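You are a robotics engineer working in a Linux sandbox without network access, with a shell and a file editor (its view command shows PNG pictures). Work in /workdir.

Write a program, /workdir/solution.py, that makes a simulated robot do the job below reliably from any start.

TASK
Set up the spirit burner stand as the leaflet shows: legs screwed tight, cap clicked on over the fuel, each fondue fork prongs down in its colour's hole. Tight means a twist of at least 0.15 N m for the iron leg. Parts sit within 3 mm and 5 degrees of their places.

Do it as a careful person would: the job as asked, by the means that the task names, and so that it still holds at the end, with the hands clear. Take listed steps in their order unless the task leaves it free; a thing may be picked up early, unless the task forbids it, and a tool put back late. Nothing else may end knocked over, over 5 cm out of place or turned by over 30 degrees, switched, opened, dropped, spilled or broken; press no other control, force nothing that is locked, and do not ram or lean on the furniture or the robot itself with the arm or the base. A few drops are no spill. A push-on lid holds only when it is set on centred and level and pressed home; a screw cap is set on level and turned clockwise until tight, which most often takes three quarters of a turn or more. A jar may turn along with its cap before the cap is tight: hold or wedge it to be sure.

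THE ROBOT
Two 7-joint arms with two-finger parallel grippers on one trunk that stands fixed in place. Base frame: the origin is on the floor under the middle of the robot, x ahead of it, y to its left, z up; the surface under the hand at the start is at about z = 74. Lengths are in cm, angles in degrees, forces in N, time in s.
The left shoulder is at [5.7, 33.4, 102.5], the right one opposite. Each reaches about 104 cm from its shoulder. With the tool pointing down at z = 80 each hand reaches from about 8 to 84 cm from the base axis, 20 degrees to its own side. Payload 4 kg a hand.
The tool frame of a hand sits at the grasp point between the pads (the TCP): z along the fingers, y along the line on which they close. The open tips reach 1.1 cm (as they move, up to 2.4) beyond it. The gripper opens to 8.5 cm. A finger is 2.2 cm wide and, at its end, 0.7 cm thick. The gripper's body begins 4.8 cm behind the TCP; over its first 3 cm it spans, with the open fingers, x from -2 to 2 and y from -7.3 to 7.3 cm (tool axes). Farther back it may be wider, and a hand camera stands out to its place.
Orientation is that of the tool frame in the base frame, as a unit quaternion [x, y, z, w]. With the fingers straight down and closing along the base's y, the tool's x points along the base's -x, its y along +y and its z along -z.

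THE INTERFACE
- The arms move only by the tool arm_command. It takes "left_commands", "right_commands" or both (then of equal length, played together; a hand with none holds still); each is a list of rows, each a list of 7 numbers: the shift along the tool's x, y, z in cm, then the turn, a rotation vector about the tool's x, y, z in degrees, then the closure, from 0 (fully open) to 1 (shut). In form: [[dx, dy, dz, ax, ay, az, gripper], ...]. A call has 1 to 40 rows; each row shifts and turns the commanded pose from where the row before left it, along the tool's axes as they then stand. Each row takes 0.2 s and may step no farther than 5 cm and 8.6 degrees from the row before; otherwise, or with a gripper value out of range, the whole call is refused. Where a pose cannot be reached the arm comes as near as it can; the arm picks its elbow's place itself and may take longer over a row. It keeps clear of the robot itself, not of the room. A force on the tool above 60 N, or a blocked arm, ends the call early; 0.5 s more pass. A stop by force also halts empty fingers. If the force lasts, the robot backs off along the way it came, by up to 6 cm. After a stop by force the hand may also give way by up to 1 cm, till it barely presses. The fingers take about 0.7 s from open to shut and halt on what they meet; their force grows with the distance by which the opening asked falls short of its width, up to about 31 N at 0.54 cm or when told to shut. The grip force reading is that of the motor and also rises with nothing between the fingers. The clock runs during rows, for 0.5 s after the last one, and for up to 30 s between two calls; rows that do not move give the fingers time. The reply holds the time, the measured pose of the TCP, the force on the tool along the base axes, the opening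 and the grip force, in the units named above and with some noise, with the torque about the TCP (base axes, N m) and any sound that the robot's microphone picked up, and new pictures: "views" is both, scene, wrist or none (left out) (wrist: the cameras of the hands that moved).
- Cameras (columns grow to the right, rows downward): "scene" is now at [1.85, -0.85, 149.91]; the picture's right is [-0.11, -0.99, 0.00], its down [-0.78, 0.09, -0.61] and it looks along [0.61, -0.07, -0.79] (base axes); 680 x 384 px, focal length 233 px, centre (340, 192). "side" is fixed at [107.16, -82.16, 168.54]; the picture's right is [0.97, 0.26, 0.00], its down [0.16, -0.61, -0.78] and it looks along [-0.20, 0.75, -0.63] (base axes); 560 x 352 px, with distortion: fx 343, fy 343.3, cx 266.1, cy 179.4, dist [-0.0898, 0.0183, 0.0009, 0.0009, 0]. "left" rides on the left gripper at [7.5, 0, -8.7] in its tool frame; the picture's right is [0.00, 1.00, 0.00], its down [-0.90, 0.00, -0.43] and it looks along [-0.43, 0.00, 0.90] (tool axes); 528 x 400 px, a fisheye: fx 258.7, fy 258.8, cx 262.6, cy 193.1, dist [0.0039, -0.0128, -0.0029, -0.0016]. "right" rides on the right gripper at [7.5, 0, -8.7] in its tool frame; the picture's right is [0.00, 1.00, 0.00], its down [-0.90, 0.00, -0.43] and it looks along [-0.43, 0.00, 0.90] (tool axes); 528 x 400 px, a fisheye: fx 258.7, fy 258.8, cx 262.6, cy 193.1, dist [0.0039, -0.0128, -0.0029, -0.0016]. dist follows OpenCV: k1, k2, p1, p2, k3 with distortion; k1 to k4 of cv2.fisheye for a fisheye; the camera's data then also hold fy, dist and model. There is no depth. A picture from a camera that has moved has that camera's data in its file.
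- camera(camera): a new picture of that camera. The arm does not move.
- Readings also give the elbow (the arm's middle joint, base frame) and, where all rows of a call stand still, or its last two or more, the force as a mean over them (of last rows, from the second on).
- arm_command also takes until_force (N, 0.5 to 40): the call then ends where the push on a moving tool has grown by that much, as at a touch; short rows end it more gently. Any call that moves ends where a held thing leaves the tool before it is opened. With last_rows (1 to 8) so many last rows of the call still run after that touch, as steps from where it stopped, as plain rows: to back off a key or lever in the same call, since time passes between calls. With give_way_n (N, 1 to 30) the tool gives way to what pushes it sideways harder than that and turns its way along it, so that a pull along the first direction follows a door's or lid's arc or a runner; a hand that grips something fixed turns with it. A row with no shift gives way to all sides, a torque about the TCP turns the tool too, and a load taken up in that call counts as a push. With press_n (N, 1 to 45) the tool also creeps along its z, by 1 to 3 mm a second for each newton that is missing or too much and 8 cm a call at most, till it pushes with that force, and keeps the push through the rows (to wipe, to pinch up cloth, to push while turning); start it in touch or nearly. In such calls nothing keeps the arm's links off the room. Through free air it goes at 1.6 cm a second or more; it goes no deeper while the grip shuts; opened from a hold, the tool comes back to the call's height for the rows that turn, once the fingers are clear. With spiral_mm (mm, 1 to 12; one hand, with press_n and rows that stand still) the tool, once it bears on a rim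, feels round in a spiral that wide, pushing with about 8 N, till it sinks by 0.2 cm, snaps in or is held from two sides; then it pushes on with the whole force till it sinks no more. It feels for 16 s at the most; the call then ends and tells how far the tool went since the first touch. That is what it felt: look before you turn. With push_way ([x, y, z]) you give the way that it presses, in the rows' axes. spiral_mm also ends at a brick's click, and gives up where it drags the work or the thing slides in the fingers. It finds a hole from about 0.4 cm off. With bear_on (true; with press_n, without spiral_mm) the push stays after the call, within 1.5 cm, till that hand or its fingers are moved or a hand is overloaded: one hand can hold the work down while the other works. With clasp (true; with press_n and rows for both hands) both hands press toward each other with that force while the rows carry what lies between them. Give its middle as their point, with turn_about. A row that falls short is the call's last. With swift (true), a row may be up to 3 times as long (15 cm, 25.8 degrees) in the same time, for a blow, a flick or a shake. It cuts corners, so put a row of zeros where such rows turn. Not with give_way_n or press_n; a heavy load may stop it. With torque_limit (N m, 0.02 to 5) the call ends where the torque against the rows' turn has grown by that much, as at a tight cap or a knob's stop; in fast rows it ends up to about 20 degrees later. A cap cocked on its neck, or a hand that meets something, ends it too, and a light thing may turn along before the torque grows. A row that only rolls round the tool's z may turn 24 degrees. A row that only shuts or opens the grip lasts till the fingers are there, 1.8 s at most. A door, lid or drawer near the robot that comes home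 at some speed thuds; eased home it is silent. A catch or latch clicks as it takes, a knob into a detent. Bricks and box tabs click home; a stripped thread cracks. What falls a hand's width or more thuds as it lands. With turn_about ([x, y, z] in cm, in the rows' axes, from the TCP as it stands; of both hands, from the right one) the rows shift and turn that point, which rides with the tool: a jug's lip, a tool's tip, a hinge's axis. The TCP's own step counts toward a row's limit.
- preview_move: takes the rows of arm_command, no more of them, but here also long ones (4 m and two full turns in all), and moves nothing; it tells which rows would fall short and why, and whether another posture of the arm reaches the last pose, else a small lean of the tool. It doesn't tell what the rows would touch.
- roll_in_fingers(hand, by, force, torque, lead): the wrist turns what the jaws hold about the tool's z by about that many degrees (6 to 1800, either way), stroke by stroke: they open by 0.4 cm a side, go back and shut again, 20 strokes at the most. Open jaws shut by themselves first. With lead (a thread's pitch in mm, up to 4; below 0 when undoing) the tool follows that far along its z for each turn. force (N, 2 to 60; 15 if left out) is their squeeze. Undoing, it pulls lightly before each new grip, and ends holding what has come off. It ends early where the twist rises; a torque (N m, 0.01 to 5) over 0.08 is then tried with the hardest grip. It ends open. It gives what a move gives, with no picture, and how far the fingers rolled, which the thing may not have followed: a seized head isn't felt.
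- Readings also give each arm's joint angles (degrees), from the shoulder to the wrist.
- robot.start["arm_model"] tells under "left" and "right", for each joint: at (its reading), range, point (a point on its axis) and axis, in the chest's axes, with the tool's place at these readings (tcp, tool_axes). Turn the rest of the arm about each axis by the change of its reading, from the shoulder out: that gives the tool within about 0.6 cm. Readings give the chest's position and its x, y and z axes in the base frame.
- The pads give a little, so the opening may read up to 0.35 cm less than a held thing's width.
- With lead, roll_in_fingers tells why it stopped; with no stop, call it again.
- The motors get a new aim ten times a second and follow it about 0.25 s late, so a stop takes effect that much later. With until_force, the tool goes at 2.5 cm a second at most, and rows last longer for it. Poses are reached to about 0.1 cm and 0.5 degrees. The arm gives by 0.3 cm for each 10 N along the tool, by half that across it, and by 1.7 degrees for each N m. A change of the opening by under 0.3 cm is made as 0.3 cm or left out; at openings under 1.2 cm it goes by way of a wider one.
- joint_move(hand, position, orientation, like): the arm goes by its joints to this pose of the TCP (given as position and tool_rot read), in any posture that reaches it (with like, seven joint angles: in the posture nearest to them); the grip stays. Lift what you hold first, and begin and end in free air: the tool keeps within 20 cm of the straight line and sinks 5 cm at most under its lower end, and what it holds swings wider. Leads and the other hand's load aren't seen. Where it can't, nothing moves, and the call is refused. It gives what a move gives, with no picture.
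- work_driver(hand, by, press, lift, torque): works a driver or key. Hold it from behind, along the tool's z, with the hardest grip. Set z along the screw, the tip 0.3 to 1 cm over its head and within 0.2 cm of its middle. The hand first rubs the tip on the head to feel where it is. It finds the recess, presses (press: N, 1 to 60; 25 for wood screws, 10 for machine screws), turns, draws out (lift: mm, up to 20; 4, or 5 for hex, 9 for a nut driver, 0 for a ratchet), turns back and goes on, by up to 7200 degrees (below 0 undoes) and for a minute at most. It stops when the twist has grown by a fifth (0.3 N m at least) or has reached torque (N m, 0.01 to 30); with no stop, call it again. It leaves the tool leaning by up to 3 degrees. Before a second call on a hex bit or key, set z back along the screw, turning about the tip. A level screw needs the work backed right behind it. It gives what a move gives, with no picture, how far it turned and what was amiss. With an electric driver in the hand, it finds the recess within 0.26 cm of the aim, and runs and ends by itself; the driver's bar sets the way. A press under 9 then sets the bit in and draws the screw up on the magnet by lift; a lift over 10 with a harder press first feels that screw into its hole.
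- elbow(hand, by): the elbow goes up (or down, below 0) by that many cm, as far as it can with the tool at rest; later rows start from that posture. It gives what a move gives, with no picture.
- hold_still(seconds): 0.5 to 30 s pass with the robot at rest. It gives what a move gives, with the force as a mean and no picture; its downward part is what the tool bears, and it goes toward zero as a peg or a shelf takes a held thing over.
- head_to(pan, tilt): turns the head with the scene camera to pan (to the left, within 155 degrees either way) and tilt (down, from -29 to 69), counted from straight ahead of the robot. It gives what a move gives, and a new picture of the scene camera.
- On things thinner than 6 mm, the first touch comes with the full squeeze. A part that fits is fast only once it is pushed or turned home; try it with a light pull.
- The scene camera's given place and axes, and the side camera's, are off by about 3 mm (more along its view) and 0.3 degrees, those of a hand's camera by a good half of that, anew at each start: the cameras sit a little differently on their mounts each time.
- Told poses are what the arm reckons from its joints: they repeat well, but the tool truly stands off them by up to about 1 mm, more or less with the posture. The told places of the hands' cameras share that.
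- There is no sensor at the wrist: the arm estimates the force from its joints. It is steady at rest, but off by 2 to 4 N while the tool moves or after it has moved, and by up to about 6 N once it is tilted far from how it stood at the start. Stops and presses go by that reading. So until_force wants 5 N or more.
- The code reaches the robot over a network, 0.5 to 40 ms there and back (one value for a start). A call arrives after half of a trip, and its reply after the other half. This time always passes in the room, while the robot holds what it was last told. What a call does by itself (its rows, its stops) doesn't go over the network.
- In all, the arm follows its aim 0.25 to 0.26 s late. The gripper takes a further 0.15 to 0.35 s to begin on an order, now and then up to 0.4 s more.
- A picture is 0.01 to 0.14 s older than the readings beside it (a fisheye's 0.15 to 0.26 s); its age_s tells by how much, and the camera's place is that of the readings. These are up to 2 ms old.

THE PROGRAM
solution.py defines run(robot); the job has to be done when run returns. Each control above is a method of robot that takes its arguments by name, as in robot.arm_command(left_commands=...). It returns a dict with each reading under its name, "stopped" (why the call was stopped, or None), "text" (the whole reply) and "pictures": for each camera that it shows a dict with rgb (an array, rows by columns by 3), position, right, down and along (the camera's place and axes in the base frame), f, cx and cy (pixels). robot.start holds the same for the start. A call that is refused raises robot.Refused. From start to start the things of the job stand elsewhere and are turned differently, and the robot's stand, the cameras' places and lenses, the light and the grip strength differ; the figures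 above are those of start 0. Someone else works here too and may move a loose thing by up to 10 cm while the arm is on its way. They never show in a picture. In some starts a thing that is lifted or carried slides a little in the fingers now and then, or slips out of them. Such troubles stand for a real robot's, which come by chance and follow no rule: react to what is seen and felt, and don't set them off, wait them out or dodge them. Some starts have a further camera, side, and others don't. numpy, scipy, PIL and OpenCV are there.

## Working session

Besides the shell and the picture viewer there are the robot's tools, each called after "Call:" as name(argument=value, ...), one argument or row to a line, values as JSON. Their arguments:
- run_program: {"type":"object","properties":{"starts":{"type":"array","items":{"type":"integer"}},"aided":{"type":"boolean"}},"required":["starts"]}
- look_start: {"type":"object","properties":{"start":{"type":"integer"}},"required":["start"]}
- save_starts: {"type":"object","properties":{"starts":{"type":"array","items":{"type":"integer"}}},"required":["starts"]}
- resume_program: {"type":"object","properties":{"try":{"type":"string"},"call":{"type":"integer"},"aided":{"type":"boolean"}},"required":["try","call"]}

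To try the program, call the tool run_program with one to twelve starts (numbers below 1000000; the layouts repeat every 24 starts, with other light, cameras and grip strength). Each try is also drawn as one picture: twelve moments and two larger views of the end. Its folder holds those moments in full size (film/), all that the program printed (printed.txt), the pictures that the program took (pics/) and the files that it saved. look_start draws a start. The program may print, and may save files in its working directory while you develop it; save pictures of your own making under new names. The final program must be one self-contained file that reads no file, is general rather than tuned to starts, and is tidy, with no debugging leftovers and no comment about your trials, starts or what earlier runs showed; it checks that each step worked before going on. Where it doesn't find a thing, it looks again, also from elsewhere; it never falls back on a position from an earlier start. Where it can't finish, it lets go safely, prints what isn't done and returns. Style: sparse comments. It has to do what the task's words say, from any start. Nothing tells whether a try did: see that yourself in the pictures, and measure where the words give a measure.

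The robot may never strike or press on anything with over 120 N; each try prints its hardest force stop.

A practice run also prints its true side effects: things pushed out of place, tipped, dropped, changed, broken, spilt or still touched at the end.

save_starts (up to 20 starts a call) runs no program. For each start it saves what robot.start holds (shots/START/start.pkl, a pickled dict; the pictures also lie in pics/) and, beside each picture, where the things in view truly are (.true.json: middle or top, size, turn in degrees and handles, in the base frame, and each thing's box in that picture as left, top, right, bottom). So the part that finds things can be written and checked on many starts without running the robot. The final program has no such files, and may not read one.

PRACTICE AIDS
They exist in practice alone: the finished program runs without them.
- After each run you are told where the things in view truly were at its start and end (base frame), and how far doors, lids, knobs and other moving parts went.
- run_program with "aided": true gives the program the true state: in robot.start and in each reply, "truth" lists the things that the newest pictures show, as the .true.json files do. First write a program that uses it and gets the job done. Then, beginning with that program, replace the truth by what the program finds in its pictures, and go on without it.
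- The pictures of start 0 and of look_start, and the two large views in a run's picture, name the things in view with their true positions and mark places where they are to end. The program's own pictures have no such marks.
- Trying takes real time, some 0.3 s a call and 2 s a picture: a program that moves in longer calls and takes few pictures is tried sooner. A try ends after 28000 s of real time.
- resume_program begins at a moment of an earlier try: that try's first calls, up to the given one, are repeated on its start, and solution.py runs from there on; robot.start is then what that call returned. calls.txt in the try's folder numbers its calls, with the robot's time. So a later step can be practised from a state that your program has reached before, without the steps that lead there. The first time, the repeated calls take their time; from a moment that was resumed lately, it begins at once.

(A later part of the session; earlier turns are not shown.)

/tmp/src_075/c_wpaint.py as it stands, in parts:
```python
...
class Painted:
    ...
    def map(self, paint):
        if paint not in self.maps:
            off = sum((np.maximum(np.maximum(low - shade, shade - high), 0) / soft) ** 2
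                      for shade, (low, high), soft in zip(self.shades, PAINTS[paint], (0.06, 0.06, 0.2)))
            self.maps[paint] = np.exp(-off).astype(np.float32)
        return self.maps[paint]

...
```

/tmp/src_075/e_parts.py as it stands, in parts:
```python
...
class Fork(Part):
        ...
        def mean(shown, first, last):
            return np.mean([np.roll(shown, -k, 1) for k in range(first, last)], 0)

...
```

Call:
run_program(
  starts=[296,297,298,299,300,301,302,303,304,305,306,307],
)

```text
start 296: the program ran to its end; ended at 1758 s after 980 calls; force stops 0; side effects: none; picture: runs/076_start296/film.png
truly, at the start (base frame, cm): fondue board middle [49.3, 4.6, 77.5], turned -2.0 degrees; burner cup middle [72.5, 7.6, 75.2], turned -149.0 degrees; fuel tin middle [75.3, -11.8, 75.4], turned 151.0 degrees; pot ring middle [48.9, 36.0, 74.7], turned 78.0 degrees; small caquelon middle [79.9, 48.9, 77.4], turned 63.0 degrees; red dipping fork middle [55.7, -15.1, 76.1], turned -83.0 degrees; yellow dipping fork middle [56.2, -19.3, 76.1], turned -83.0 degrees; green dipping fork middle [56.7, -23.4, 76.1], turned -83.0 degrees; blue dipping fork middle [57.2, -27.6, 76.1], turned -83.0 degrees; iron leg middle [73.6, 25.6, 75.3], turned 108.0 degrees; iron leg middle [39.7, 20.4, 75.3], turned 154.0 degrees; iron leg middle [74.1, 15.9, 75.3], turned -7.0 degrees; burner cap middle [78.1, -31.2, 75.1], turned -49.0 degrees; fork rest middle [54.5, -21.6, 75.0], turned -83.0 degrees
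truly, at the end (base frame, cm): fondue board middle [49.3, 4.7, 77.5], turned -2.0 degrees; burner cup middle [45.5, 5.0, 77.2], turned 180.0 degrees; fuel tin middle [45.6, 5.0, 77.8], turned -111.0 degrees; pot ring middle [45.5, 4.8, 85.3], turned 117.0 degrees; small caquelon middle [43.0, 2.2, 88.9], turned -132.0 degrees; red dipping fork middle [60.4, -1.4, 87.0], turned 118.0 degrees; yellow dipping fork middle [59.6, 1.8, 87.0], turned -33.0 degrees; green dipping fork middle [59.8, 5.7, 87.0], turned -32.0 degrees; blue dipping fork middle [60.0, 9.8, 87.0], turned -32.0 degrees; iron leg middle [45.8, 11.3, 80.7], turned -25.0 degrees; iron leg middle [39.8, 1.9, 80.7], turned 22.0 degrees; iron leg middle [50.9, 1.4, 80.7], turned -116.0 degrees; burner cap middle [45.5, 5.0, 78.5], turned 70.0 degrees
316 s: the leg 1 is caught on something or has slid
368 s: the leg 1 is caught on something or has slid
the leg 1 met something on the way down
413 s: the leg 1 slipped out of the fingers
728 s: the leg 2 slipped out of the fingers

start 297: the program ran to its end; ended at 1627 s after 895 calls; force stops 0; side effects: none; picture: runs/076_start297/film.png
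truly, at the start (base frame, cm): fondue board middle [59.8, -1.0, 77.5], turned 19.0 degrees; burner cup middle [48.2, 22.4, 75.2], turned -25.0 degrees; fuel tin middle [34.2, 25.0, 75.4], turned -77.0 degrees; pot ring middle [74.5, -37.3, 74.7], turned 173.0 degrees; small caquelon middle [47.4, -41.5, 77.4], turned 92.0 degrees; red dipping fork middle [67.4, 18.1, 76.1], turned 87.0 degrees; yellow dipping fork middle [67.7, 22.3, 76.1], turned 87.0 degrees; green dipping fork middle [67.9, 26.5, 76.1], turned 87.0 degrees; blue dipping fork middle [68.1, 30.7, 76.1], turned 87.0 degrees; iron leg middle [84.4, 0.0, 75.3], turned 58.0 degrees; iron leg middle [62.4, -33.8, 75.3], turned 97.0 degrees; iron leg middle [63.2, -19.6, 75.3], turned 159.0 degrees; burner cap middle [58.1, 38.5, 75.1], turned -177.0 degrees; leaflet middle [31.6, -5.8, 87.3], turned 91.0 degrees; fork rest middle [69.8, 24.3, 75.0], turned 87.0 degrees
truly, at the end (base frame, cm): fondue board middle [59.7, -1.2, 77.5], turned 19.0 degrees; burner cup middle [56.2, -2.4, 77.2], turned -39.0 degrees; fuel tin middle [56.3, -2.4, 77.8], turned -105.0 degrees; pot ring middle [56.1, -2.4, 85.3], turned 139.0 degrees; small caquelon middle [55.0, -5.6, 88.9], turned -110.0 degrees; red dipping fork middle [72.5, -3.3, 87.0], turned 80.0 degrees; yellow dipping fork middle [71.1, 0.6, 87.0], turned 94.0 degrees; green dipping fork middle [69.9, 4.3, 87.0], turned 80.0 degrees; blue dipping fork middle [68.3, 8.1, 87.0], turned 95.0 degrees; iron leg middle [52.0, -7.3, 80.7], turned 76.0 degrees; iron leg middle [54.0, 3.6, 80.7], turned 139.0 degrees; iron leg middle [62.4, -3.6, 80.7], turned -80.0 degrees; burner cap middle [56.2, -2.4, 78.5], turned 143.0 degrees

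start 298: the program ran to its end; ended at 1634 s after 886 calls; force stops 0; side effects: none; picture: runs/076_start298/film.png
truly, at the start (base frame, cm): fondue board middle [50.3, 3.4, 77.5], turned -115.0 degrees; burner cup middle [71.7, -27.7, 75.2], turned 24.0 degrees; fuel tin middle [79.3, -23.2, 75.4], turned -153.0 degrees; pot ring middle [57.6, 47.6, 74.7], turned -6.0 degrees; small caquelon middle [80.9, 42.4, 77.4], turned 85.0 degrees; red dipping fork middle [54.0, -17.5, 76.1], turned -85.0 degrees; yellow dipping fork middle [54.4, -21.7, 76.1], turned -85.0 degrees; green dipping fork middle [54.8, -25.9, 76.1], turned -85.0 degrees; blue dipping fork middle [55.2, -30.0, 76.1], turned -85.0 degrees; iron leg middle [72.7, 5.6, 75.3], turned 52.0 degrees; iron leg middle [52.0, 34.0, 75.3], turned 179.0 degrees; iron leg middle [71.9, 21.2, 75.3], turned -99.0 degrees; burner cap middle [62.2, -42.3, 75.1], turned -132.0 degrees; fork rest middle [52.6, -23.9, 75.0], turned -85.0 degrees
truly, at the end (base frame, cm): fondue board middle [50.2, 3.5, 77.5], turned -115.0 degrees; burner cup middle [51.9, 6.9, 77.2], turned 74.0 degrees; fuel tin middle [51.9, 6.9, 77.8], turned -75.0 degrees; pot ring middle [51.9, 6.9, 85.3], turned 4.0 degrees; small caquelon middle [50.2, 10.1, 88.9], turned 115.0 degrees; red dipping fork middle [39.7, -4.1, 87.0], turned 125.0 degrees; yellow dipping fork middle [44.4, -4.9, 87.0], turned 139.0 degrees; green dipping fork middle [47.0, -7.5, 87.0], turned -55.0 degrees; blue dipping fork middle [51.5, -8.3, 87.0], turned -39.0 degrees; iron leg middle [51.3, 13.2, 80.7], turned -56.0 degrees; iron leg middle [46.6, 3.2, 80.7], turned 160.0 degrees; iron leg middle [57.6, 4.1, 80.7],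 turned -51.0 degrees; burner cap middle [51.9, 6.9, 78.5], turned -86.0 degrees
124 s: the burner cup has moved

start 299: the program ran to its end; ended at 1458 s after 786 calls; force stops 0; side effects: none; picture: runs/076_start299/film.png
truly, at the start (base frame, cm): fondue board middle [52.0, 9.5, 77.5], turned 162.0 degrees; burner cup middle [84.1, -13.0, 75.2], turned -133.0 degrees; fuel tin middle [49.1, -28.7, 75.4], turned -110.0 degrees; pot ring middle [47.5, 41.4, 74.7], turned -53.0 degrees; small caquelon middle [80.3, 59.3, 77.4], turned 114.0 degrees; red dipping fork middle [66.2, -7.6, 76.1], turned -90.0 degrees; yellow dipping fork middle [66.1, -11.8, 76.1], turned -90.0 degrees; green dipping fork middle [66.1, -16.0, 76.1], turned -90.0 degrees; blue dipping fork middle [66.1, -20.2, 76.1], turned -90.0 degrees; iron leg middle [66.3, 40.7, 75.3], turned 81.0 degrees; iron leg middle [76.4, 24.2, 75.3], turned -157.0 degrees; iron leg middle [82.8, 40.9, 75.3], turned 155.0 degrees; burner cap middle [68.0, -33.1, 75.1], turned -137.0 degrees; fork rest middle [64.1, -13.8, 75.0], turned -90.0 degrees
truly, at the end (base frame, cm): fondue board middle [52.1, 9.7, 77.5], turned 163.0 degrees; burner cup middle [55.7, 8.6, 77.2], turned -137.0 degrees; fuel tin middle [55.6, 8.5, 77.8], turned -82.0 degrees; pot ring middle [55.6, 8.6, 85.3], turned 43.0 degrees; small caquelon middle [58.6, 10.5, 88.9], turned 32.0 degrees; red dipping fork middle [44.0, 19.0, 87.0], turned 133.0 degrees; yellow dipping fork middle [42.8, 15.3, 87.0], turned 134.0 degrees; green dipping fork middle [41.5, 11.2, 87.0], turned 134.0 degrees; blue dipping fork middle [40.5, 7.6, 87.0], turned 134.0 degrees; iron leg middle [53.8, 2.5, 80.7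], turned 88.0 degrees; iron leg middle [61.9, 10.1, 80.7], turned 75.0 degrees; iron leg middle [51.3, 13.3, 80.7], turned 74.0 degrees; burner cap middle [55.7, 8.6, 78.5], turned -94.0 degrees

start 300: the program ran to its end; ended at 1846 s after 1048 calls; force stops 0; side effects: none; picture: runs/076_start300/film.png
truly, at the start (base frame, cm): fondue board middle [61.3, 0.4, 77.5], turned 173.0 degrees; burner cup middle [48.8, 16.7, 75.2], turned -164.0 degrees; fuel tin middle [49.0, 25.7, 75.4], turned 101.0 degrees; pot ring middle [64.5, -40.6, 74.7], turned 89.0 degrees; small caquelon middle [37.7, -41.1, 77.4], turned 103.0 degrees; red dipping fork middle [70.6, 21.6, 76.1], turned 84.0 degrees; yellow dipping fork middle [71.1, 25.8, 76.1], turned 84.0 degrees; green dipping fork middle [71.6, 29.9, 76.1], turned 84.0 degrees; blue dipping fork middle [72.0, 34.1, 76.1], turned 84.0 degrees; iron leg middle [89.7, -21.3, 75.3], turned -4.0 degrees; iron leg middle [72.9, -20.7, 75.3], turned 138.0 degrees; iron leg middle [54.8, -17.5, 75.3], turned -105.0 degrees; burner cap middle [37.9, 24.9, 75.1], turned -122.0 degrees; leaflet middle [31.1, -4.5, 87.3], turned 90.0 degrees; fork rest middle [73.3, 27.6, 75.0], turned 84.0 degrees
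truly, at the end (base frame, cm): fondue board middle [57.6, 1.7, 77.5], turned 173.0 degrees; burner cup middle [61.4, 1.3, 77.2], turned -172.0 degrees; fuel tin middle [61.3, 1.3, 77.8], turned 94.0 degrees; pot ring middle [61.3, 1.2, 85.3], turned 173.0 degrees; small caquelon middle [63.8, 3.7, 88.9], turned 43.0 degrees; red dipping fork middle [47.4, 8.5, 87.0], turned -37.0 degrees; yellow dipping fork middle [46.8, 5.6, 87.0], turned 128.0 degrees; green dipping fork middle [47.2, 1.5, 87.0], turned 128.0 degrees; blue dipping fork middle [46.7, -2.5, 87.0], turned 128.0 degrees; iron leg middle [56.2, 5.1, 80.7], turned -37.0 degrees; iron leg middle [67.2, 3.7, 80.7], turned -18.0 degrees; iron leg middle [60.5, -5.1, 80.7], turned -36.0 degrees; burner cap middle [61.4, 1.3, 78.5], turned -161.0 degrees

start 301: the program ran to its end; ended at 1684 s after 924 calls; force stops 0; side effects: none; picture: runs/076_start301/film.png
truly, at the start (base frame, cm): fondue board middle [62.5, -0.9, 77.5], turned 87.0 degrees; burner cup middle [41.2, 29.8, 75.2], turned 167.0 degrees; fuel tin middle [75.5, 40.8, 75.4], turned -117.0 degrees; pot ring middle [79.4, -40.5, 74.7], turned -67.0 degrees; small caquelon middle [41.5, -39.5, 77.4], turned 84.0 degrees; red dipping fork middle [68.3, 17.7, 76.1], turned 89.0 degrees; yellow dipping fork middle [68.4, 21.9, 76.1], turned 89.0 degrees; green dipping fork middle [68.4, 26.1, 76.1], turned 89.0 degrees; blue dipping fork middle [68.5, 30.3, 76.1], turned 89.0 degrees; iron leg middle [85.6, -4.8, 75.3], turned -52.0 degrees; iron leg middle [75.2, -24.1, 75.3], turned -134.0 degrees; iron leg middle [56.9, -24.0, 75.3], turned -12.0 degrees; burner cap middle [46.2, -2.2, 75.1], turned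 -125.0 degrees; fork rest middle [70.4, 24.0, 75.0], turned 89.0 degrees; leaflet middle [31.1, -4.5, 87.3], turned 90.0 degrees
truly, at the end (base frame, cm): fondue board middle [62.5, -0.9, 77.5], turned 87.0 degrees; burner cup middle [62.3, -4.7, 77.2], turned 148.0 degrees; fuel tin middle [62.3, -4.7, 77.8], turned -165.0 degrees; pot ring middle [62.2, -4.7, 85.3], turned -33.0 degrees; small caquelon middle [65.0, -7.2, 88.9], turned -44.0 degrees; red dipping fork middle [69.3, 8.8, 87.0], turned 12.0 degrees; yellow dipping fork middle [65.4, 9.8, 87.0], turned 116.0 degrees; green dipping fork middle [61.5, 10.1, 87.0], turned 116.0 degrees; blue dipping fork middle [57.5, 10.3, 87.0], turned 117.0 degrees; iron leg middle [55.9, -4.3, 80.7], turned -3.0 degrees; iron leg middle [65.8, 0.7, 80.7], turned -91.0 degrees; iron leg middle [65.1, -10.4, 80.7], turned -93.0 degrees; burner cap middle [62.3, -4.7, 78.5], turned -145.0 degrees

start 302: the program ran to its end; ended at 1529 s after 810 calls; force stops 0; side effects: none; picture: runs/076_start302/film.png
truly, at the start (base frame, cm): fondue board middle [52.4, 1.9, 77.5], turned -82.0 degrees; burner cup middle [74.9, -7.6, 75.2], turned -117.0 degrees; fuel tin middle [71.6, -20.1, 75.4], turned -73.0 degrees; pot ring middle [47.4, 36.9, 74.7], turned -154.0 degrees; small caquelon middle [83.0, 41.2, 77.4], turned -87.0 degrees; red dipping fork middle [55.6, -18.4, 76.1], turned -99.0 degrees; yellow dipping fork middle [55.0, -22.5, 76.1], turned -99.0 degrees; green dipping fork middle [54.3, -26.7, 76.1], turned -99.0 degrees; blue dipping fork middle [53.7, -30.8, 76.1], turned -99.0 degrees; iron leg middle [39.2, 21.9, 75.3], turned -29.0 degrees; iron leg middle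 [67.9, 13.9, 75.3], turned -102.0 degrees; iron leg middle [70.5, 3.4, 75.3], turned 25.0 degrees; burner cap middle [79.6, -33.4, 75.1], turned -138.0 degrees; fork rest middle [52.7, -24.3, 75.0], turned -99.0 degrees
truly, at the end (base frame, cm): fondue board middle [51.8, 2.3, 77.5], turned -80.0 degrees; burner cup middle [51.2, 6.0, 77.2], turned -95.0 degrees; fuel tin middle [51.2, 6.0, 77.8], turned -47.0 degrees; pot ring middle [51.2, 6.0, 85.3], turned -80.0 degrees; small caquelon middle [48.2, 7.7, 88.9], turned 150.0 degrees; red dipping fork middle [47.3, -8.7, 87.0], turned -156.0 degrees; yellow dipping fork middle [51.3, -9.2, 87.0], turned -36.0 degrees; green dipping fork middle [55.4, -8.7, 87.0], turned -21.0 degrees; blue dipping fork middle [59.3, -7.9, 87.0], turned -20.0 degrees; iron leg middle [47.1, 10.9, 80.7], turned 62.0 degrees; iron leg middle [57.5, 7.0, 80.7], turned -89.0 degrees; iron leg middle [48.9, 0.0, 80.7], turned 60.0 degrees; burner cap middle [51.2, 6.0, 78.5], turned -37.0 degrees
109 s: the burner cup has moved

start 303: the program ran to its end; ended at 1435 s after 776 calls; force stops 0; side effects: none; picture: runs/076_start303/film.png
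truly, at the start (base frame, cm): fondue board middle [45.9, 2.6, 77.5], turned -60.0 degrees; burner cup middle [66.1, -11.6, 75.2], turned -178.0 degrees; fuel tin middle [74.9, -32.2, 75.4], turned -68.0 degrees; pot ring middle [48.4, 41.8, 74.7], turned 84.0 degrees; small caquelon middle [77.1, 43.2, 77.4], turned -70.0 degrees; red dipping fork middle [60.6, -19.5, 76.1], turned -98.0 degrees; yellow dipping fork middle [59.9, -23.6, 76.1], turned -98.0 degrees; green dipping fork middle [59.3, -27.8, 76.1], turned -98.0 degrees; blue dipping fork middle [58.7, -32.0, 76.1], turned -98.0 degrees; iron leg middle [79.1, 21.6, 75.3], turned 84.0 degrees; iron leg middle [38.8, 25.7, 75.3], turned -100.0 degrees; iron leg middle [49.1, 26.2, 75.3], turned 164.0 degrees; burner cap middle [53.4, -40.4, 75.1], turned 176.0 degrees; fork rest middle [57.7, -25.4, 75.0], turned -98.0 degrees
truly, at the end (base frame, cm): fondue board middle [45.9, 2.7, 77.5], turned -60.0 degrees; burner cup middle [44.0, 6.0, 77.2], turned -147.0 degrees; fuel tin middle [43.9, 6.0, 77.8], turned -32.0 degrees; pot ring middle [44.0, 5.9, 85.3], turned 59.0 degrees; small caquelon middle [40.4, 6.6, 88.9], turned 170.0 degrees; red dipping fork middle [46.6, -9.6, 87.0], turned 90.0 degrees; yellow dipping fork middle [49.2, -8.1, 87.0], turned -30.0 degrees; green dipping fork middle [52.8, -6.0, 87.0], turned -30.0 degrees; blue dipping fork middle [56.4, -4.3, 87.0], turned -15.0 degrees; iron leg middle [44.0, -0.5, 80.7], turned 91.0 degrees; iron leg middle [49.6, 9.1, 80.7], turned -163.0 degrees; iron leg middle [38.5, 9.1, 80.7], turned 149.0 degrees; burner cap middle [44.0, 6.0, 78.5], turned -136.0 degrees
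714 s: the leg 3 has moved

start 304: the program ran to its end; ended at 1550 s after 838 calls; force stops 0; side effects: none; picture: runs/076_start304/film.png
truly, at the start (base frame, cm): fondue board middle [53.1, 0.7, 77.5], turned 97.0 degrees; burner cup middle [70.5, -10.2, 75.2], turned -39.0 degrees; fuel tin middle [83.6, -29.1, 75.4], turned -75.0 degrees; pot ring middle [45.7, 43.9, 74.7], turned 41.0 degrees; small caquelon middle [80.5, 40.0, 77.4], turned 173.0 degrees; red dipping fork middle [58.8, -19.0, 76.1], turned -86.0 degrees; yellow dipping fork middle [59.1, -23.2, 76.1], turned -86.0 degrees; green dipping fork middle [59.4, -27.4, 76.1], turned -86.0 degrees; blue dipping fork middle [59.6, -31.5, 76.1], turned -86.0 degrees; iron leg middle [57.0, 21.2, 75.3], turned 59.0 degrees; iron leg middle [71.3, 5.6, 75.3], turned 168.0 degrees; iron leg middle [39.0, 22.0, 75.3], turned 129.0 degrees; burner cap middle [77.9, -42.5, 75.1], turned 26.0 degrees; fork rest middle [57.2, -25.4, 75.0], turned -86.0 degrees
truly, at the end (base frame, cm): fondue board middle [53.0, 0.7, 77.5], turned 96.0 degrees; burner cup middle [53.4, -3.0, 77.2], turned -38.0 degrees; pot ring middle [53.3, -3.0, 85.3], turned 96.0 degrees; small caquelon middle [56.1, -5.0, 88.9], turned -35.0 degrees; red dipping fork middle [58.3, 12.4, 87.0], turned 125.0 degrees; yellow dipping fork middle [54.2, 11.9, 87.0], turned 125.0 degrees; green dipping fork middle [50.2, 11.5, 87.0], turned 126.0 degrees; blue dipping fork middle [46.3, 11.1, 87.0], turned 127.0 degrees; iron leg middle [57.2, -8.2, 80.7], turned 66.0 degrees; iron leg middle [56.0, 2.8, 80.7], turned 99.0 degrees; iron leg middle [47.0, -3.8, 80.7], turned 34.0 degrees; burner cap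 middle [53.4, -3.0, 78.5], turned 115.0 degrees
1207 s: the yellow fork has moved
1252 s: the yellow fork has moved

start 305: the program ran to its end; ended at 1734 s after 978 calls; force stops 0; side effects: none; picture: runs/076_start305/film.png
truly, at the start (base frame, cm): fondue board middle [64.5, -9.2, 77.5], turned 90.0 degrees; burner cup middle [52.2, 36.8, 75.2], turned -118.0 degrees; fuel tin middle [70.1, 33.5, 75.4], turned 107.0 degrees; pot ring middle [65.3, -33.2, 74.7], turned -177.0 degrees; small caquelon middle [48.9, -40.1, 77.4], turned -90.0 degrees; red dipping fork middle [69.0, 12.9, 76.1], turned 87.0 degrees; yellow dipping fork middle [69.2, 17.0, 76.1], turned 87.0 degrees; green dipping fork middle [69.4, 21.2, 76.1], turned 87.0 degrees; blue dipping fork middle [69.6, 25.4, 76.1], turned 87.0 degrees; iron leg middle [81.3, 3.4, 75.3], turned 74.0 degrees; iron leg middle [83.3, -26.6, 75.3], turned -59.0 degrees; iron leg middle [50.0, -12.7, 75.3], turned 78.0 degrees; burner cap middle [29.6, 22.8, 75.1], turned -19.0 degrees; leaflet middle [35.7, -3.9, 87.3], turned 87.0 degrees; fork rest middle [71.3, 19.0, 75.0], turned 87.0 degrees
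truly, at the end (base frame, cm): fondue board middle [64.5, -9.2, 77.5], turned 90.0 degrees; burner cup middle [64.6, -13.0, 77.2], turned -59.0 degrees; fuel tin middle [64.6, -12.9, 77.8], turned 122.0 degrees; pot ring middle [64.5, -13.0, 85.3], turned -151.0 degrees; small caquelon middle [67.2, -15.2, 88.9], turned -40.0 degrees; red dipping fork middle [70.7, 0.8, 87.0], turned 15.0 degrees; yellow dipping fork middle [67.0, 1.8, 87.0], turned 119.0 degrees; green dipping fork middle [63.1, 1.8, 87.0], turned 120.0 degrees; blue dipping fork middle [58.5, 0.9, 87.0], turned -1.0 degrees; iron leg middle [67.7, -18.5, 80.7], turned 59.0 degrees; iron leg middle [67.7, -7.5, 80.7], turned -89.0 degrees; iron leg middle [58.1, -13.0, 80.7], turned 107.0 degrees; burner cap middle [64.6, -13.0, 78.5], turned -35.0 degrees
814 s: the leg 3 has moved

start 306: the program ran to its end; ended at 1530 s after 848 calls; force stops 0; side effects: none; picture: runs/076_start306/film.png
truly, at the start (base frame, cm): fondue board middle [53.8, -2.4, 77.5], turned 128.0 degrees; burner cup middle [74.8, -45.2, 75.2], turned -95.0 degrees; fuel tin middle [87.6, -35.7, 75.4], turned -123.0 degrees; pot ring middle [57.3, 39.5, 74.7], turned 27.0 degrees; small caquelon middle [83.0, 40.4, 77.4], turned -19.0 degrees; red dipping fork middle [65.8, -23.1, 76.1], turned -89.0 degrees; yellow dipping fork middle [65.9, -27.3, 76.1], turned -89.0 degrees; green dipping fork middle [66.0, -31.5, 76.1], turned -89.0 degrees; blue dipping fork middle [66.0, -35.7, 76.1], turned -89.0 degrees; iron leg middle [76.3, 17.4, 75.3], turned 109.0 degrees; iron leg middle [61.0, 18.9, 75.3], turned -168.0 degrees; iron leg middle [76.8, -4.0, 75.3], turned 35.0 degrees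; burner cap middle [63.3, -43.5, 75.1], turned 65.0 degrees; fork rest middle [63.9, -29.4, 75.0], turned -89.0 degrees
truly, at the end (base frame, cm): fondue board middle [53.3, -2.8, 77.5], turned 126.0 degrees; burner cup middle [55.5, -5.9, 77.2], turned -28.0 degrees; fuel tin middle [55.5, -5.8, 77.8], turned -64.0 degrees; pot ring middle [55.5, -5.9, 85.3], turned -114.0 degrees; small caquelon middle [59.1, -6.2, 88.9], turned -4.0 degrees; red dipping fork middle [51.6, 8.9, 87.0], turned -24.0 degrees; yellow dipping fork middle [49.2, 7.2, 87.0], turned 96.0 degrees; green dipping fork middle [45.6, 5.3, 87.0], turned 156.0 degrees; blue dipping fork middle [42.0, 3.1, 87.0], turned -174.0 degrees; iron leg middle [54.8, 0.6, 80.7], turned 81.0 degrees; iron leg middle [50.3, -9.6, 80.7], turned -115.0 degrees; iron leg middle [61.4, -8.4, 80.7], turned -83.0 degrees; burner cap middle [55.5, -5.9, 78.5], turned 101.0 degrees
620 s: the leg 2 slipped out of the fingers

start 307: the program ran to its end; ended at 1908 s after 1071 calls; force stops 0; side effects: none; picture: runs/076_start307/film.png
truly, at the start (base frame, cm): fondue board middle [61.6, -3.3, 77.5], turned 39.0 degrees; burner cup middle [48.4, 19.5, 75.2], turned -145.0 degrees; fuel tin middle [48.0, 30.5, 75.4], turned 8.0 degrees; pot ring middle [76.7, -44.7, 74.7], turned -46.0 degrees; small caquelon middle [50.1, -41.6, 77.4], turned 81.0 degrees; red dipping fork middle [67.3, 21.4, 76.1], turned 78.0 degrees; yellow dipping fork middle [68.2, 25.5, 76.1], turned 78.0 degrees; green dipping fork middle [69.0, 29.6, 76.1], turned 78.0 degrees; blue dipping fork middle [69.8, 33.7, 76.1], turned 78.0 degrees; iron leg middle [84.1, -10.3, 75.3], turned 33.0 degrees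; iron leg middle [69.6, -25.3, 75.3], turned -44.0 degrees; iron leg middle [51.4, -23.6, 78.7], turned 77.0 degrees; burner cap middle [38.4, 26.8, 75.1], turned -165.0 degrees; leaflet middle [33.2, -3.5, 87.3], turned 91.0 degrees; fork rest middle [70.5, 27.1, 75.0], turned 78.0 degrees
truly, at the end (base frame, cm): fondue board middle [61.5, -3.5, 77.5], turned 38.0 degrees; burner cup middle [58.6, -5.8, 77.2], turned -148.0 degrees; fuel tin middle [58.7, -5.8, 77.8], turned -8.0 degrees; pot ring middle [58.6, -5.7, 85.3], turned 38.0 degrees; small caquelon middle [58.5, -9.5, 88.9], turned -92.0 degrees; red dipping fork middle [73.8, -2.2, 87.0], turned 9.0 degrees; yellow dipping fork middle [71.4, 0.8, 87.0], turned 9.0 degrees; green dipping fork middle [68.9, 4.1, 87.0], turned 8.0 degrees; blue dipping fork middle [66.5, 7.3, 87.0], turned 8.0 degrees; iron leg middle [56.2, -11.7, 80.7], turned 29.0 degrees; iron leg middle [54.6, -0.8, 80.7], turned -39.0 degrees; iron leg middle [64.9, -4.9, 80.7], turned 89.0 degrees; burner cap middle [58.6, -5.8, 78.5], turned 158.0 degrees
562 s: the leg 2 slipped out of the fingers
609 s: the leg 2 slipped out of the fingers
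1116 s: the pot ring slipped out of the fingers
1152 s: the pot ring has moved
```

```bash
cd /workdir && cp -r src /tmp/src_076 && cat chk.py && python chk.py <<'EOF'
296 49.3 4.7 -2 45.5 4.8 117 43.0 2.2 -132 60.4 -1.4 59.6 1.8 59.8 5.7 60.0 9.8
297 59.7 -1.2 19 56.1 -2.4 139 55.0 -5.6 -110 72.5 -3.3 71.1 0.6 69.9 4.3 68.3 8.1
298 50.2 3.5 -115 51.9 6.9 4 50.2 10.1 115 39.7 -4.1 44.4 -4.9 47.0 -7.5 51.5 -8.3
299 52.1 9.7 163 55.6 8.6 43 58.6 10.5 32 44.0 19.0 42.8 15.3 41.5 11.2 40.5 7.6
300 57.6 1.7 173 61.3 1.2 173 63.8 3.7 43 47.4 8.5 46.8 5.6 47.2 1.5 46.7 -2.5
301 62.5 -0.9 87 62.2 -4.7 -33 65.0 -7.2 -44 69.3 8.8 65.4 9.8 61.5 10.1 57.5 10.3
302 51.8 2.3 -80 51.2 6.0 -80 48.2 7.7 150 47.3 -8.7 51.3 -9.2 55.4 -8.7 59.3 -7.9
303 45.9 2.7 -60 44.0 5.9 59 40.4 6.6 170 46.6 -9.6 49.2 -8.1 52.8 -6.0 56.4 -4.3
304 53.0 0.7 96 53.3 -3.0 96 56.1 -5.0 -35 58.3 12.4 54.2 11.9 50.2 11.5 46.3 11.1
305 64.5 -9.2 90 64.5 -13.0 -151 67.2 -15.2 -40 70.7 0.8 67.0 1.8 63.1 1.8 58.5 0.9
306 53.3 -2.8 126 55.5 -5.9 -114 59.1 -6.2 -4 51.6 8.9 49.2 7.2 45.6 5.3 42.0 3.1
307 61.5 -3.5 38 58.6 -5.7 38 58.5 -9.5 -92 73.8 -2.2 71.4 0.8 68.9 4.1 66.5 7.3
EOF
```

```text
import numpy as np,sys
def chk(rows):
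    for r in rows.strip().split('\n'):
        v=list(map(float,r.split()));n,bx,by,yaw,rx,ry,ryaw,px,py,pyaw=v[:10];F=np.array(v[10:]).reshape(4,2)
        c,s=np.cos(np.radians(yaw)),np.sin(np.radians(yaw));R=np.array([[c,-s],[s,c]]);o=np.array([bx,by])-R@[3.75,0]
        pot=np.array([px,py])-3.45*np.array([np.cos(np.radians(pyaw)),np.sin(np.radians(pyaw))])
        off=[np.linalg.norm(f-o-R@[14.5,4*i-6]) for i,f in enumerate(F)]
        print(int(n),'ring %.2f %+.0f pot %.2f %+.0f'%(np.linalg.norm([rx,ry]-o),(ryaw-yaw+60)%120-60,np.linalg.norm(pot-o),(pyaw-yaw-230+180)%360-180),'forks off axis',np.round(off,1))
chk(sys.stdin.read())
296 ring 0.06 -1 pot 0.25 +0 forks off axis [0.6 0.6 0.7 0.6]
297 ring 0.06 +0 pot 0.07 +1 forks off axis [0.7 0.6 0.7 0.4]
298 ring 0.12 -1 pot 0.15 +0 forks off axis [0.7 0.7 0.6 0.6]
299 ring 0.09 +0 pot 0.07 -1 forks off axis [0.6 0.7 0.4 0.7]
300 ring 0.05 +0 pot 0.11 +0 forks off axis [0.5 0.7 0.7 0.7]
301 ring 0.12 +0 pot 0.27 -1 forks off axis [0.8 0.3 0.5 0.5]
302 ring 0.05 +0 pot 0.04 +0 forks off axis [0.8 0.7 0.8 0.7]
303 ring 0.05 -1 pot 0.23 +0 forks off axis [0.5 0.6 0.4 0.7]
304 ring 0.10 +0 pot 0.12 -1 forks off axis [0.6 0.4 0.4 0.5]
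305 ring 0.05 -1 pot 0.07 +0 forks off axis [0.8 0.6 0.7 0.7]
306 ring 0.07 +0 pot 0.20 +0 forks off axis [0.6 0.6 0.6 0.7]
307 ring 0.12 +0 pot 0.25 +0 forks off axis [0.6 0.8 0.6 0.6]
```

View /workdir/runs/076_start304/film.png

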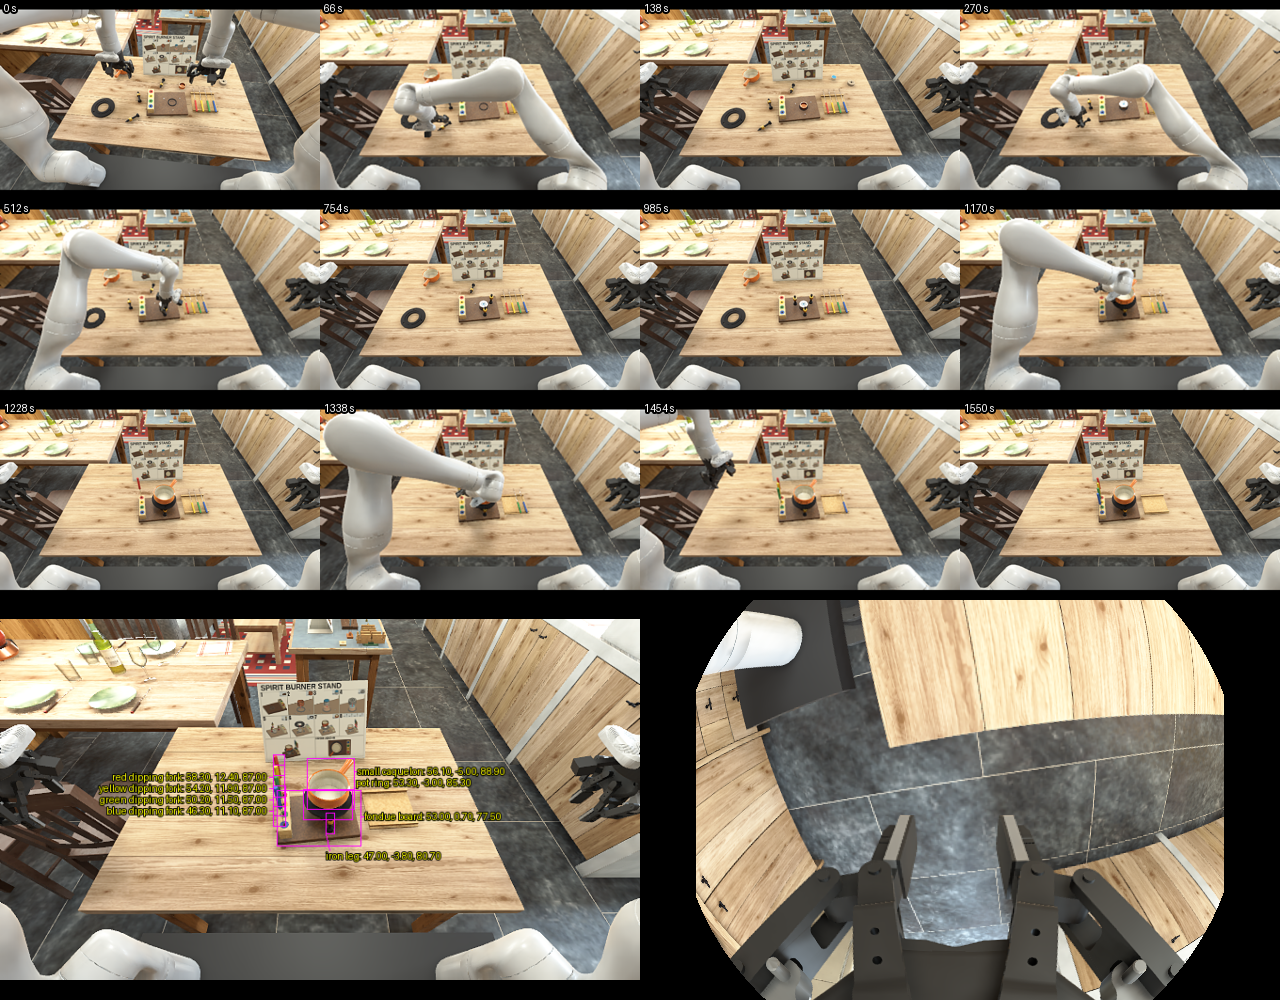

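```bash
cd /workdir && ls runs/076_start296 runs/076_start296/film; cat > t131.py <<'EOF'
import numpy as np
rows='''296 49.3 4.7 -2 45.5 4.8 117 43.0 2.2 -132 45.5 5.0
297 59.7 -1.2 19 56.1 -2.4 139 55.0 -5.6 -110 56.2 -2.4
298 50.2 3.5 -115 51.9 6.9 4 50.2 10.1 115 51.9 6.9
299 52.1 9.7 163 55.6 8.6 43 58.6 10.5 32 55.7 8.6
300 57.6 1.7 173 61.3 1.2 173 63.8 3.7 43 61.4 1.3
301 62.5 -0.9 87 62.2 -4.7 -33 65.0 -7.2 -44 62.3 -4.7
302 51.8 2.3 -80 51.2 6.0 -80 48.2 7.7 150 51.2 6.0
303 45.9 2.7 -60 44.0 5.9 59 40.4 6.6 170 44.0 6.0
304 53.0 0.7 96 53.3 -3.0 96 56.1 -5.0 -35 53.4 -3.0
305 64.5 -9.2 90 64.5 -13.0 -151 67.2 -15.2 -40 64.6 -13.0
306 53.3 -2.8 126 55.5 -5.9 -114 59.1 -6.2 -4 55.5 -5.9
307 61.5 -3.5 38 58.6 -5.7 38 58.5 -9.5 -92 58.6 -5.8'''
h=lambda a:np.array([np.cos(np.radians(a)),np.sin(np.radians(a))])
A=[]
for r in rows.split('\n'):
    n,bx,by,yaw,rx,ry,ryaw,px,py,pyaw,cx,cy=map(float,r.split())
    o=np.array([bx,by])-3.76*h(yaw);p=np.array([px,py])-3.49*h(pyaw);F=np.c_[h(pyaw),h(pyaw+90)]
    A.append(np.r_[(p-o)@F,(p-[rx,ry])@F]);print(int(n),np.round(A[-1],2))
print(np.mean(A,0),np.std(A,0))
EOF
python t131.py; sed -n '/^class Pot/,/^class Fork/p' src/e_parts.py
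```

```text
runs/076_start296:
calls.txt
film
film.png
pics
printed.txt
solution.py

runs/076_start296/film:
00_0s.png
01_69s.png
02_191s.png
03_366s.png
04_495s.png
05_741s.png
06_1012s.png
07_1289s.png
08_1349s.png
09_1492s.png
10_1668s.png
11_1758s.png
296 [ 0.17 -0.13  0.12 -0.12]
297 [-0.11  0.01 -0.11  0.06]
298 [0.07 0.09 0.13 0.19]
299 [-0.02  0.07  0.06  0.02]
300 [-0.01  0.11  0.04  0.12]
301 [0.22 0.04 0.26 0.15]
302 [-0.09  0.   -0.04  0.03]
303 [ 0.19 -0.01  0.18 -0.06]
304 [-0.15 -0.05 -0.05 -0.03]
305 [ 0.02  0.02 -0.01  0.05]
306 [ 0.12 -0.11  0.12 -0.05]
307 [0.19 0.09 0.31 0.03]
[0.0495086  0.01258456 0.08446231 0.03238645] [0.12287419 0.07427523 0.12126111 0.08640614]
class Pot(Broad):
    """Its x points along the handle."""
    solids = (drum(6.42, 0, 6.2), Solid([6, -1.2, 3.7], [13.4, 1.2, 6.8]))
    width, gape, symmetry, pivot = 0.55, 3.4, 360, 6 * UP
    steady, sliding = vec(0.05, 0.1, 0.1, 2, 0.5, 1), vec(0.3, 0.15, 0.6, 6, 8, 4)
    traits = [patch("orange", around(6.17, 6.2, 24)), patch("cream", np.r_[around(5, 6.2), around(2.5, 6.2, 6)]),
              patch("orange", around(6.3, 4, 24), around(1, -0.25, 24))]
    looks = [Look(traits, [patch("orange", lattice([9, 10, 11, 12, 12.8], [-0.6, 0.6], [5.4]))], turn=8, step=0.8)]
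    sweep = np.array([around(radius, 3.86 + radius / 8, 360) for radius in (7.5, 8.5, 9.5, 10.5)])

    def outline(self, eye):
        root, end = vec(7.5, 0, 4.83), vec(12.8, 0, 5.5)
        aside = unit(np.cross(end - root, eye - root))
        handle = np.concatenate([segment(root + 0.98 * out, end + 1.19 * out, out, ORANGE, 0.3)
                                 for out in (aside, -aside)])
        rim = circle(6.4, 6.18, ORANGE, count=90)
        return np.r_[circle(5.92, 6.18, vec(-0.6, 0.5, 0.5), count=90), unhidden(handle, eye, self.solids[:1]),
                     rim[(facing(rim, eye) < -0.05) & (rim[:, 0] < 6)]]

    def handle_in(self, pose, painted):
        """The turn, from the pose's, at which the handle's paint shows, or None; a small turn is favoured."""
        pixels = painted.view.project(pose @ self.sweep)
        orange = painted.shown("orange", pixels) * painted.view.sees(pixels)
        orange = ndimage.grey_closing(orange, (1, 11), mode="wrap").mean(0)
        inside = ndimage.uniform_filter1d(orange, 11, mode="wrap")
        plain = inside - np.maximum(np.roll(inside, 16), np.roll(inside, -16))
        plain[np.arange(-8, 9)] += 0.17
        near = np.argmax(plain) + np.arange(-10, 11)
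        return wrap(np.average(near, weights=orange[near % 360])) if plain.max() > 0.42 else None

    def has_handle(self, pose, painted, on_trust):
        """Whether the handle shows in its place; on trust it may be out of sight."""
        yaw, view = self.handle_in(pose, painted), painted.view
        if yaw is None:
            return on_trust and not view.sees(view.project(pose @ self.sweep[:, [-4, 4]])).all()
        return abs(yaw) < 8

    def grasps(self, pose, fine):
        """On the rim, best with the handle in the camera's sight."""
        found = []
        for way, side, tilt in itertools.product(range(60, 301, 15), (1, -1), (0, 12, -12, 24, -24)):
            tool = pinch(pose @ (6.15 * heading(way)), pose.yaw + way + 90 * side, tilt, self.width, pose.p[2] + 3.8)
            found.append((tool, abs(tilt) / (10 if fine else 30) + (0 if 50 < side * wrap(way) < 125 else 1.5)))
        return found


class Leg(Part):
    solids = (drum(1.24, 0, 1.2), drum(0.56, 1.2, 5), drum(1.25, 5, 6.85), drum(0.7, 6.85, 8.5), drum(0.3, 8.5, 9.4))
    shape = Lathe((1.24, 0), (1.24, 0.95), (0.555, 1.57), (0.555, 4.98), (1.05, 4.98), (1.24, 5.2), (1.24, 6.6),
                  (1.0, 6.85), (0.555, 6.85), (0.7, 8.48), (0.31, 8.48), (0.31, 9.18), (0.1, 9.4))
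    width, gape, collar, pivot, slant = 2.48, 4.8, 5.95, 4.7 * UP, 30
    looks = [Look([patch("brass", around(0.6, collar, 4))],
                  [patch("iron", lattice([0], [-0.7, 0, 0.7], [0.6])), patch("iron", lattice([0], [0], [2, 3, 4.1, 8])),
                   patch("ground", np.r_[lattice([0], [-2, 2], [2.6, 3.8, 9]), lattice([0], [0], [-1.8, 10.8])])],
                  lying([0, 0, TABLE + 1.25], 0), (0, 0, collar)),
             Look([patch("brass", around(1, 6.4, 8)), patch("iron", around(0.8, 0.8, 6)),
                   patch("iron", lattice([0], [0], [2, 3, 4, 8, 8.7])), patch("ground", around(3.2, 0, 12))])]
    glint = Look([patch("brass", np.r_[around(1, 0), around(0.5, 0, 6)])], stance=flat([0, 0, TABLE + 4]), step=0.4)

    def outline(self, eye):
        edges, behind = self.shape.outline(eye, DARK)
        brass, on_brass = (np.abs(z - 5.92) < 0.95 for z in (edges[:, 2], behind))
        edges[brass, 9:] = np.tile([0.2, 0, -1], 3)
        return edges[(behind < 0) | on_brass & ~brass]

    def spun(self, pose):
        return pose.about(pose @ (self.collar * UP), turn(UP, 180))

    def laid(self, spot):
        return [lying(spot + 1.25 * UP - 5 * heading(yaw), yaw) @ flat([0, 0, 0], roll)
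                for yaw in range(0, 360, 30) for roll in (0, 24, -24)]

    def holds(self, pose, fine):
        """A lying leg can also be taken by its stem or, where no finger fits beside it, by its collar's faces."""
        if fine or pose.z[2] > 0.7:
            return super().holds(pose, fine)
        pose = self.levelled(pose)
        stem, grasps = pose @ (3.3 * UP), []
        for roll, tilt, side in itertools.product((0, 14, -14, 21, -21, 27, -27, 31, -31), (0, 18, -18), (0, 180)):
            R = turn(pose.z, roll) @ tool_axes(bearing(pose.z) + side, tilt)
            beyond = (1.1 - np.abs(R[2, :2]) @ [1.1, 1.8]) / -R[2, 2]
            if beyond > -0.05:
                grasps.append((Pose(stem, R).back(finger_tip(1.1) - beyond), 1 + (roll / 15) ** 2 + abs(tilt) / 9))
        collar, back = pose @ (self.collar * UP), finger_tip(1.85) + 0.63
        faces = [(Pose(collar, tool_axes(bearing(pose.z) + side, tilt)) @ flat([aside, 0, -back]), 8 + 2 * abs(aside))
                 for side, tilt, aside in itertools.product((90, -90), range(-36, 37, 18), (0, 0.7, -0.7))]
        return [*super().holds(pose, fine), Hold(pose, 1.1, 2.1, grasps), Hold(pose, 1.85, 3.2, faces)]

    def grasps(self, pose, fine):
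        collar = pose @ (self.collar * UP)
        if pose.z[2] > 0.7:
            return [(Pose(collar, tool_axes(yaw, tilt)).back(1.4), abs(tilt) / 30)
                    for yaw in range(0, 360, 15) for tilt in ((0,) if fine else (0, 15, -15, 30, -30, 45, -45))]
        return lying_grasps(collar, bearing(pose.z), self.width, 1.1, fine)


class Fork(Part):
```

```bash
cd /workdir && cat src/k_handler.py; ls shots | head -50 | tr '\n' ' '
```

```text
class Handler:
    """Picks parts up, carries them and sets them down."""

    def __init__(self, world, sight, chooser):
        self.world, self.sight, self.chooser = world, sight, chooser

    def reach_for(self, part, plan):
        """Brings the open fingers around the part, looking on the way if it is loose."""
        arm = plan.arm
        arm.other.park()
        arm.grip(plan.hold.gape)
        arm.travel(plan.above_part)
        planned, jaws = part.pose @ plan.grip, hand_spheres(plan.hold.gape)
        for distance in (3.5, 0.0, None):
            found = part.home or self.sight.locate(part, arm.look(), 0 if distance is None else 13)
            if not found and distance is not None:
                part.sure = False
                raise Failed(f"the {part.name} is not where it was")
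            tool = part.pose @ plan.grip
            room = arm.planner.hand_room(tool.p[None], tool.R[None], jaws, self.chooser.skipped(part))[0][0]
            if norm(tool.p - planned.p) > 0.4 + 0.4 * (distance or 0) or norm(tool.twist_to(planned)) > 8 or room < 0:
                raise Failed(f"the {part.name} has moved")
            planned = tool
            if distance is not None and arm.line(tool.back(distance), 0.8, until_force=9):
                part.sure = False
                raise Failed(f"the fingers met something at the {part.name}")
        arm.settle(planned)

    def grasp(self, part, plan):
        arm = plan.arm
        part.spoilt.append(plan.grip)
        self.reach_for(part, plan)
        arm.grip(0)
        if abs(arm.opening - plan.hold.width) > 0.4 or arm.opening < 0.18:
            part.sure = False
            raise Failed(f"the fingers missed the {part.name}")
        part.spoilt.pop()

    def take(self, part, plan):
        self.grasp(part, plan)
        part.upset &= bool(part.pose.z[2] < 0.7)
        part.home, plan.arm.load = None, Load(part, plan.grip.inverse(), plan.hold)

    def pick(self, part, plan):
        arm = plan.arm
        self.take(part, plan)
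        start = arm.pose
        stopped = any(arm.line(start + shift, 1.0, until_force=15) for shift in plan.lift)
        view = arm.look()
        self.check_load(arm, view)
        if stopped:
            raise Failed(f"the {part.name} is caught on something or has slid")
        if isinstance(part, Fork) and part.is_reversed(part.pose, view):
            arm.load.in_tool = part.spun(arm.load.in_tool)
            raise Failed(f"the {part.name} is held the wrong way round")

    def check_load(self, arm, view):
        """Measures how the part lies in the fingers, where it slides mostly downward, a fork lengthwise."""
        load = arm.load
        part, before, across = load.part, view.tool @ load.in_tool, view.tool.R[:, 1]
        level = unit(np.cross(across, -UP))
        axes = before.R if isinstance(part, Fork) else np.c_[level, across, np.cross(level, across)]
        pads = Pose(view.tool.back(0.8 - finger_tip(arm.opening)).p, axes)
        before = part.trued(before, view, pads)
        fit = self.sight.fit(part, [view], before, part.steady, NARROW, pads)
        for drop in (0, 0.8, 1.6, 3.2, -0.8, -1.6) if fit.score < 0.85 else ():
            slid = self.sight.fit(part, [view], before + drop * pads.z, part.sliding, WIDE, pads)
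            fit = slid if slid.score > fit.score + 0.12 else fit
            if fit.score > 0.7:
                break
        seen = part.trued(fit.pose if fit.score > 0.4 else before, view, pads)
        load.in_tool = view.tool.inverse() @ seen
        part.pose = arm.pose @ load.in_tool

    def bring_to(self, arm, pose):
        """Moves the held part straight to this pose, stopping at a touch."""
        return arm.line(pose @ arm.load.in_tool.inverse(), 1.0, until_force=9)

    def lower(self, arm, pose, entry):
        """Lowers the held part till it bears on something; returns how far above the pose that is."""
        tool, above = pose @ arm.load.in_tool.inverse(), (entry + 0.3) * UP
        if not (self.bring_to(arm, pose + above) or arm.settle(tool + above)):
            arm.line(tool + -0.6 * UP, 0.14, until_force=6)
        return arm.load.part.pose.p[2] - pose.p[2]

    def feel(self, arm):
        """Feels round for the seat."""
        down = arm.pose.R.T @ -UP
        arm.rows(np.zeros((8, 6)), press_n=7, spiral_mm=3, push_way=down.tolist())

    def let_go(self, arm):
        load = arm.load
        arm.release(min(load.hold.width + load.part.play, load.hold.gape))
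        arm.line(arm.pose.back(HOVER - 2), 1.5)

    def set_down(self, plan):
        arm, part = plan.arm, plan.arm.load.part
        arm.travel(plan.above_goal, plan.way)
        self.check_load(arm, arm.look())
        if self.lower(arm, plan.goal + plan.drop * UP, 0.3) > 0.8:
            self.world.cluttered.append(part.centre)
            raise Failed(f"the {part.name} met something on the way down")
        self.let_go(arm)
        part.pose = plan.goal
        part.sure = self.sight.locate(part, arm.look())

    def move(self, part, plan):
        """Takes the part to a place on the table."""
        self.pick(part, plan)
        self.set_down(plan)

    def put_aside(self, arm):
        """Lays the held part on a free spot or, failing that, on whatever is under it."""
        part = arm.load.part
        arm.line(arm.pose + 5 * UP, 1.0, until_force=12)
        self.check_load(arm, arm.look())
        plan = self.chooser.way_down(arm)
        try:
            if plan:
                self.set_down(plan)
        finally:
            if arm.load:
                arm.line(Pose(at_height(arm.pose.p, TABLE), arm.pose.R), 0.4, until_force=6)
                self.let_go(arm)
                part.dropped()

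    def drag(self, plan):
        arm, board = plan.arm, self.world.board
        shift = plan.goal.p - board.pose.p
        self.grasp(board, plan)
        start = arm.pose
        arm.line(start + shift, 0.5, until_force=25)
        self.world.put(board, board.pose + (arm.pose.p - start.p) * [1, 1, 0])
        arm.grip(plan.hold.gape)
        arm.line(arm.pose.back(HOVER), 1.5)
        board.sure = False
        self.sight.locate(board, arm.look())
0 1 10 1008 1009 1010 1011 1012 1013 1014 1015 1016 1017 1018 1019 1020 1021 1022 1023 1024 1025 1026 1027 1028 1029 1030 1031 1032 1033 1034 1035 1036 1037 1038 1039 1040 1041 1042 1043 1044 1045 1046 1047 1048 1049 1050 1051 1052 1053 1054 
```

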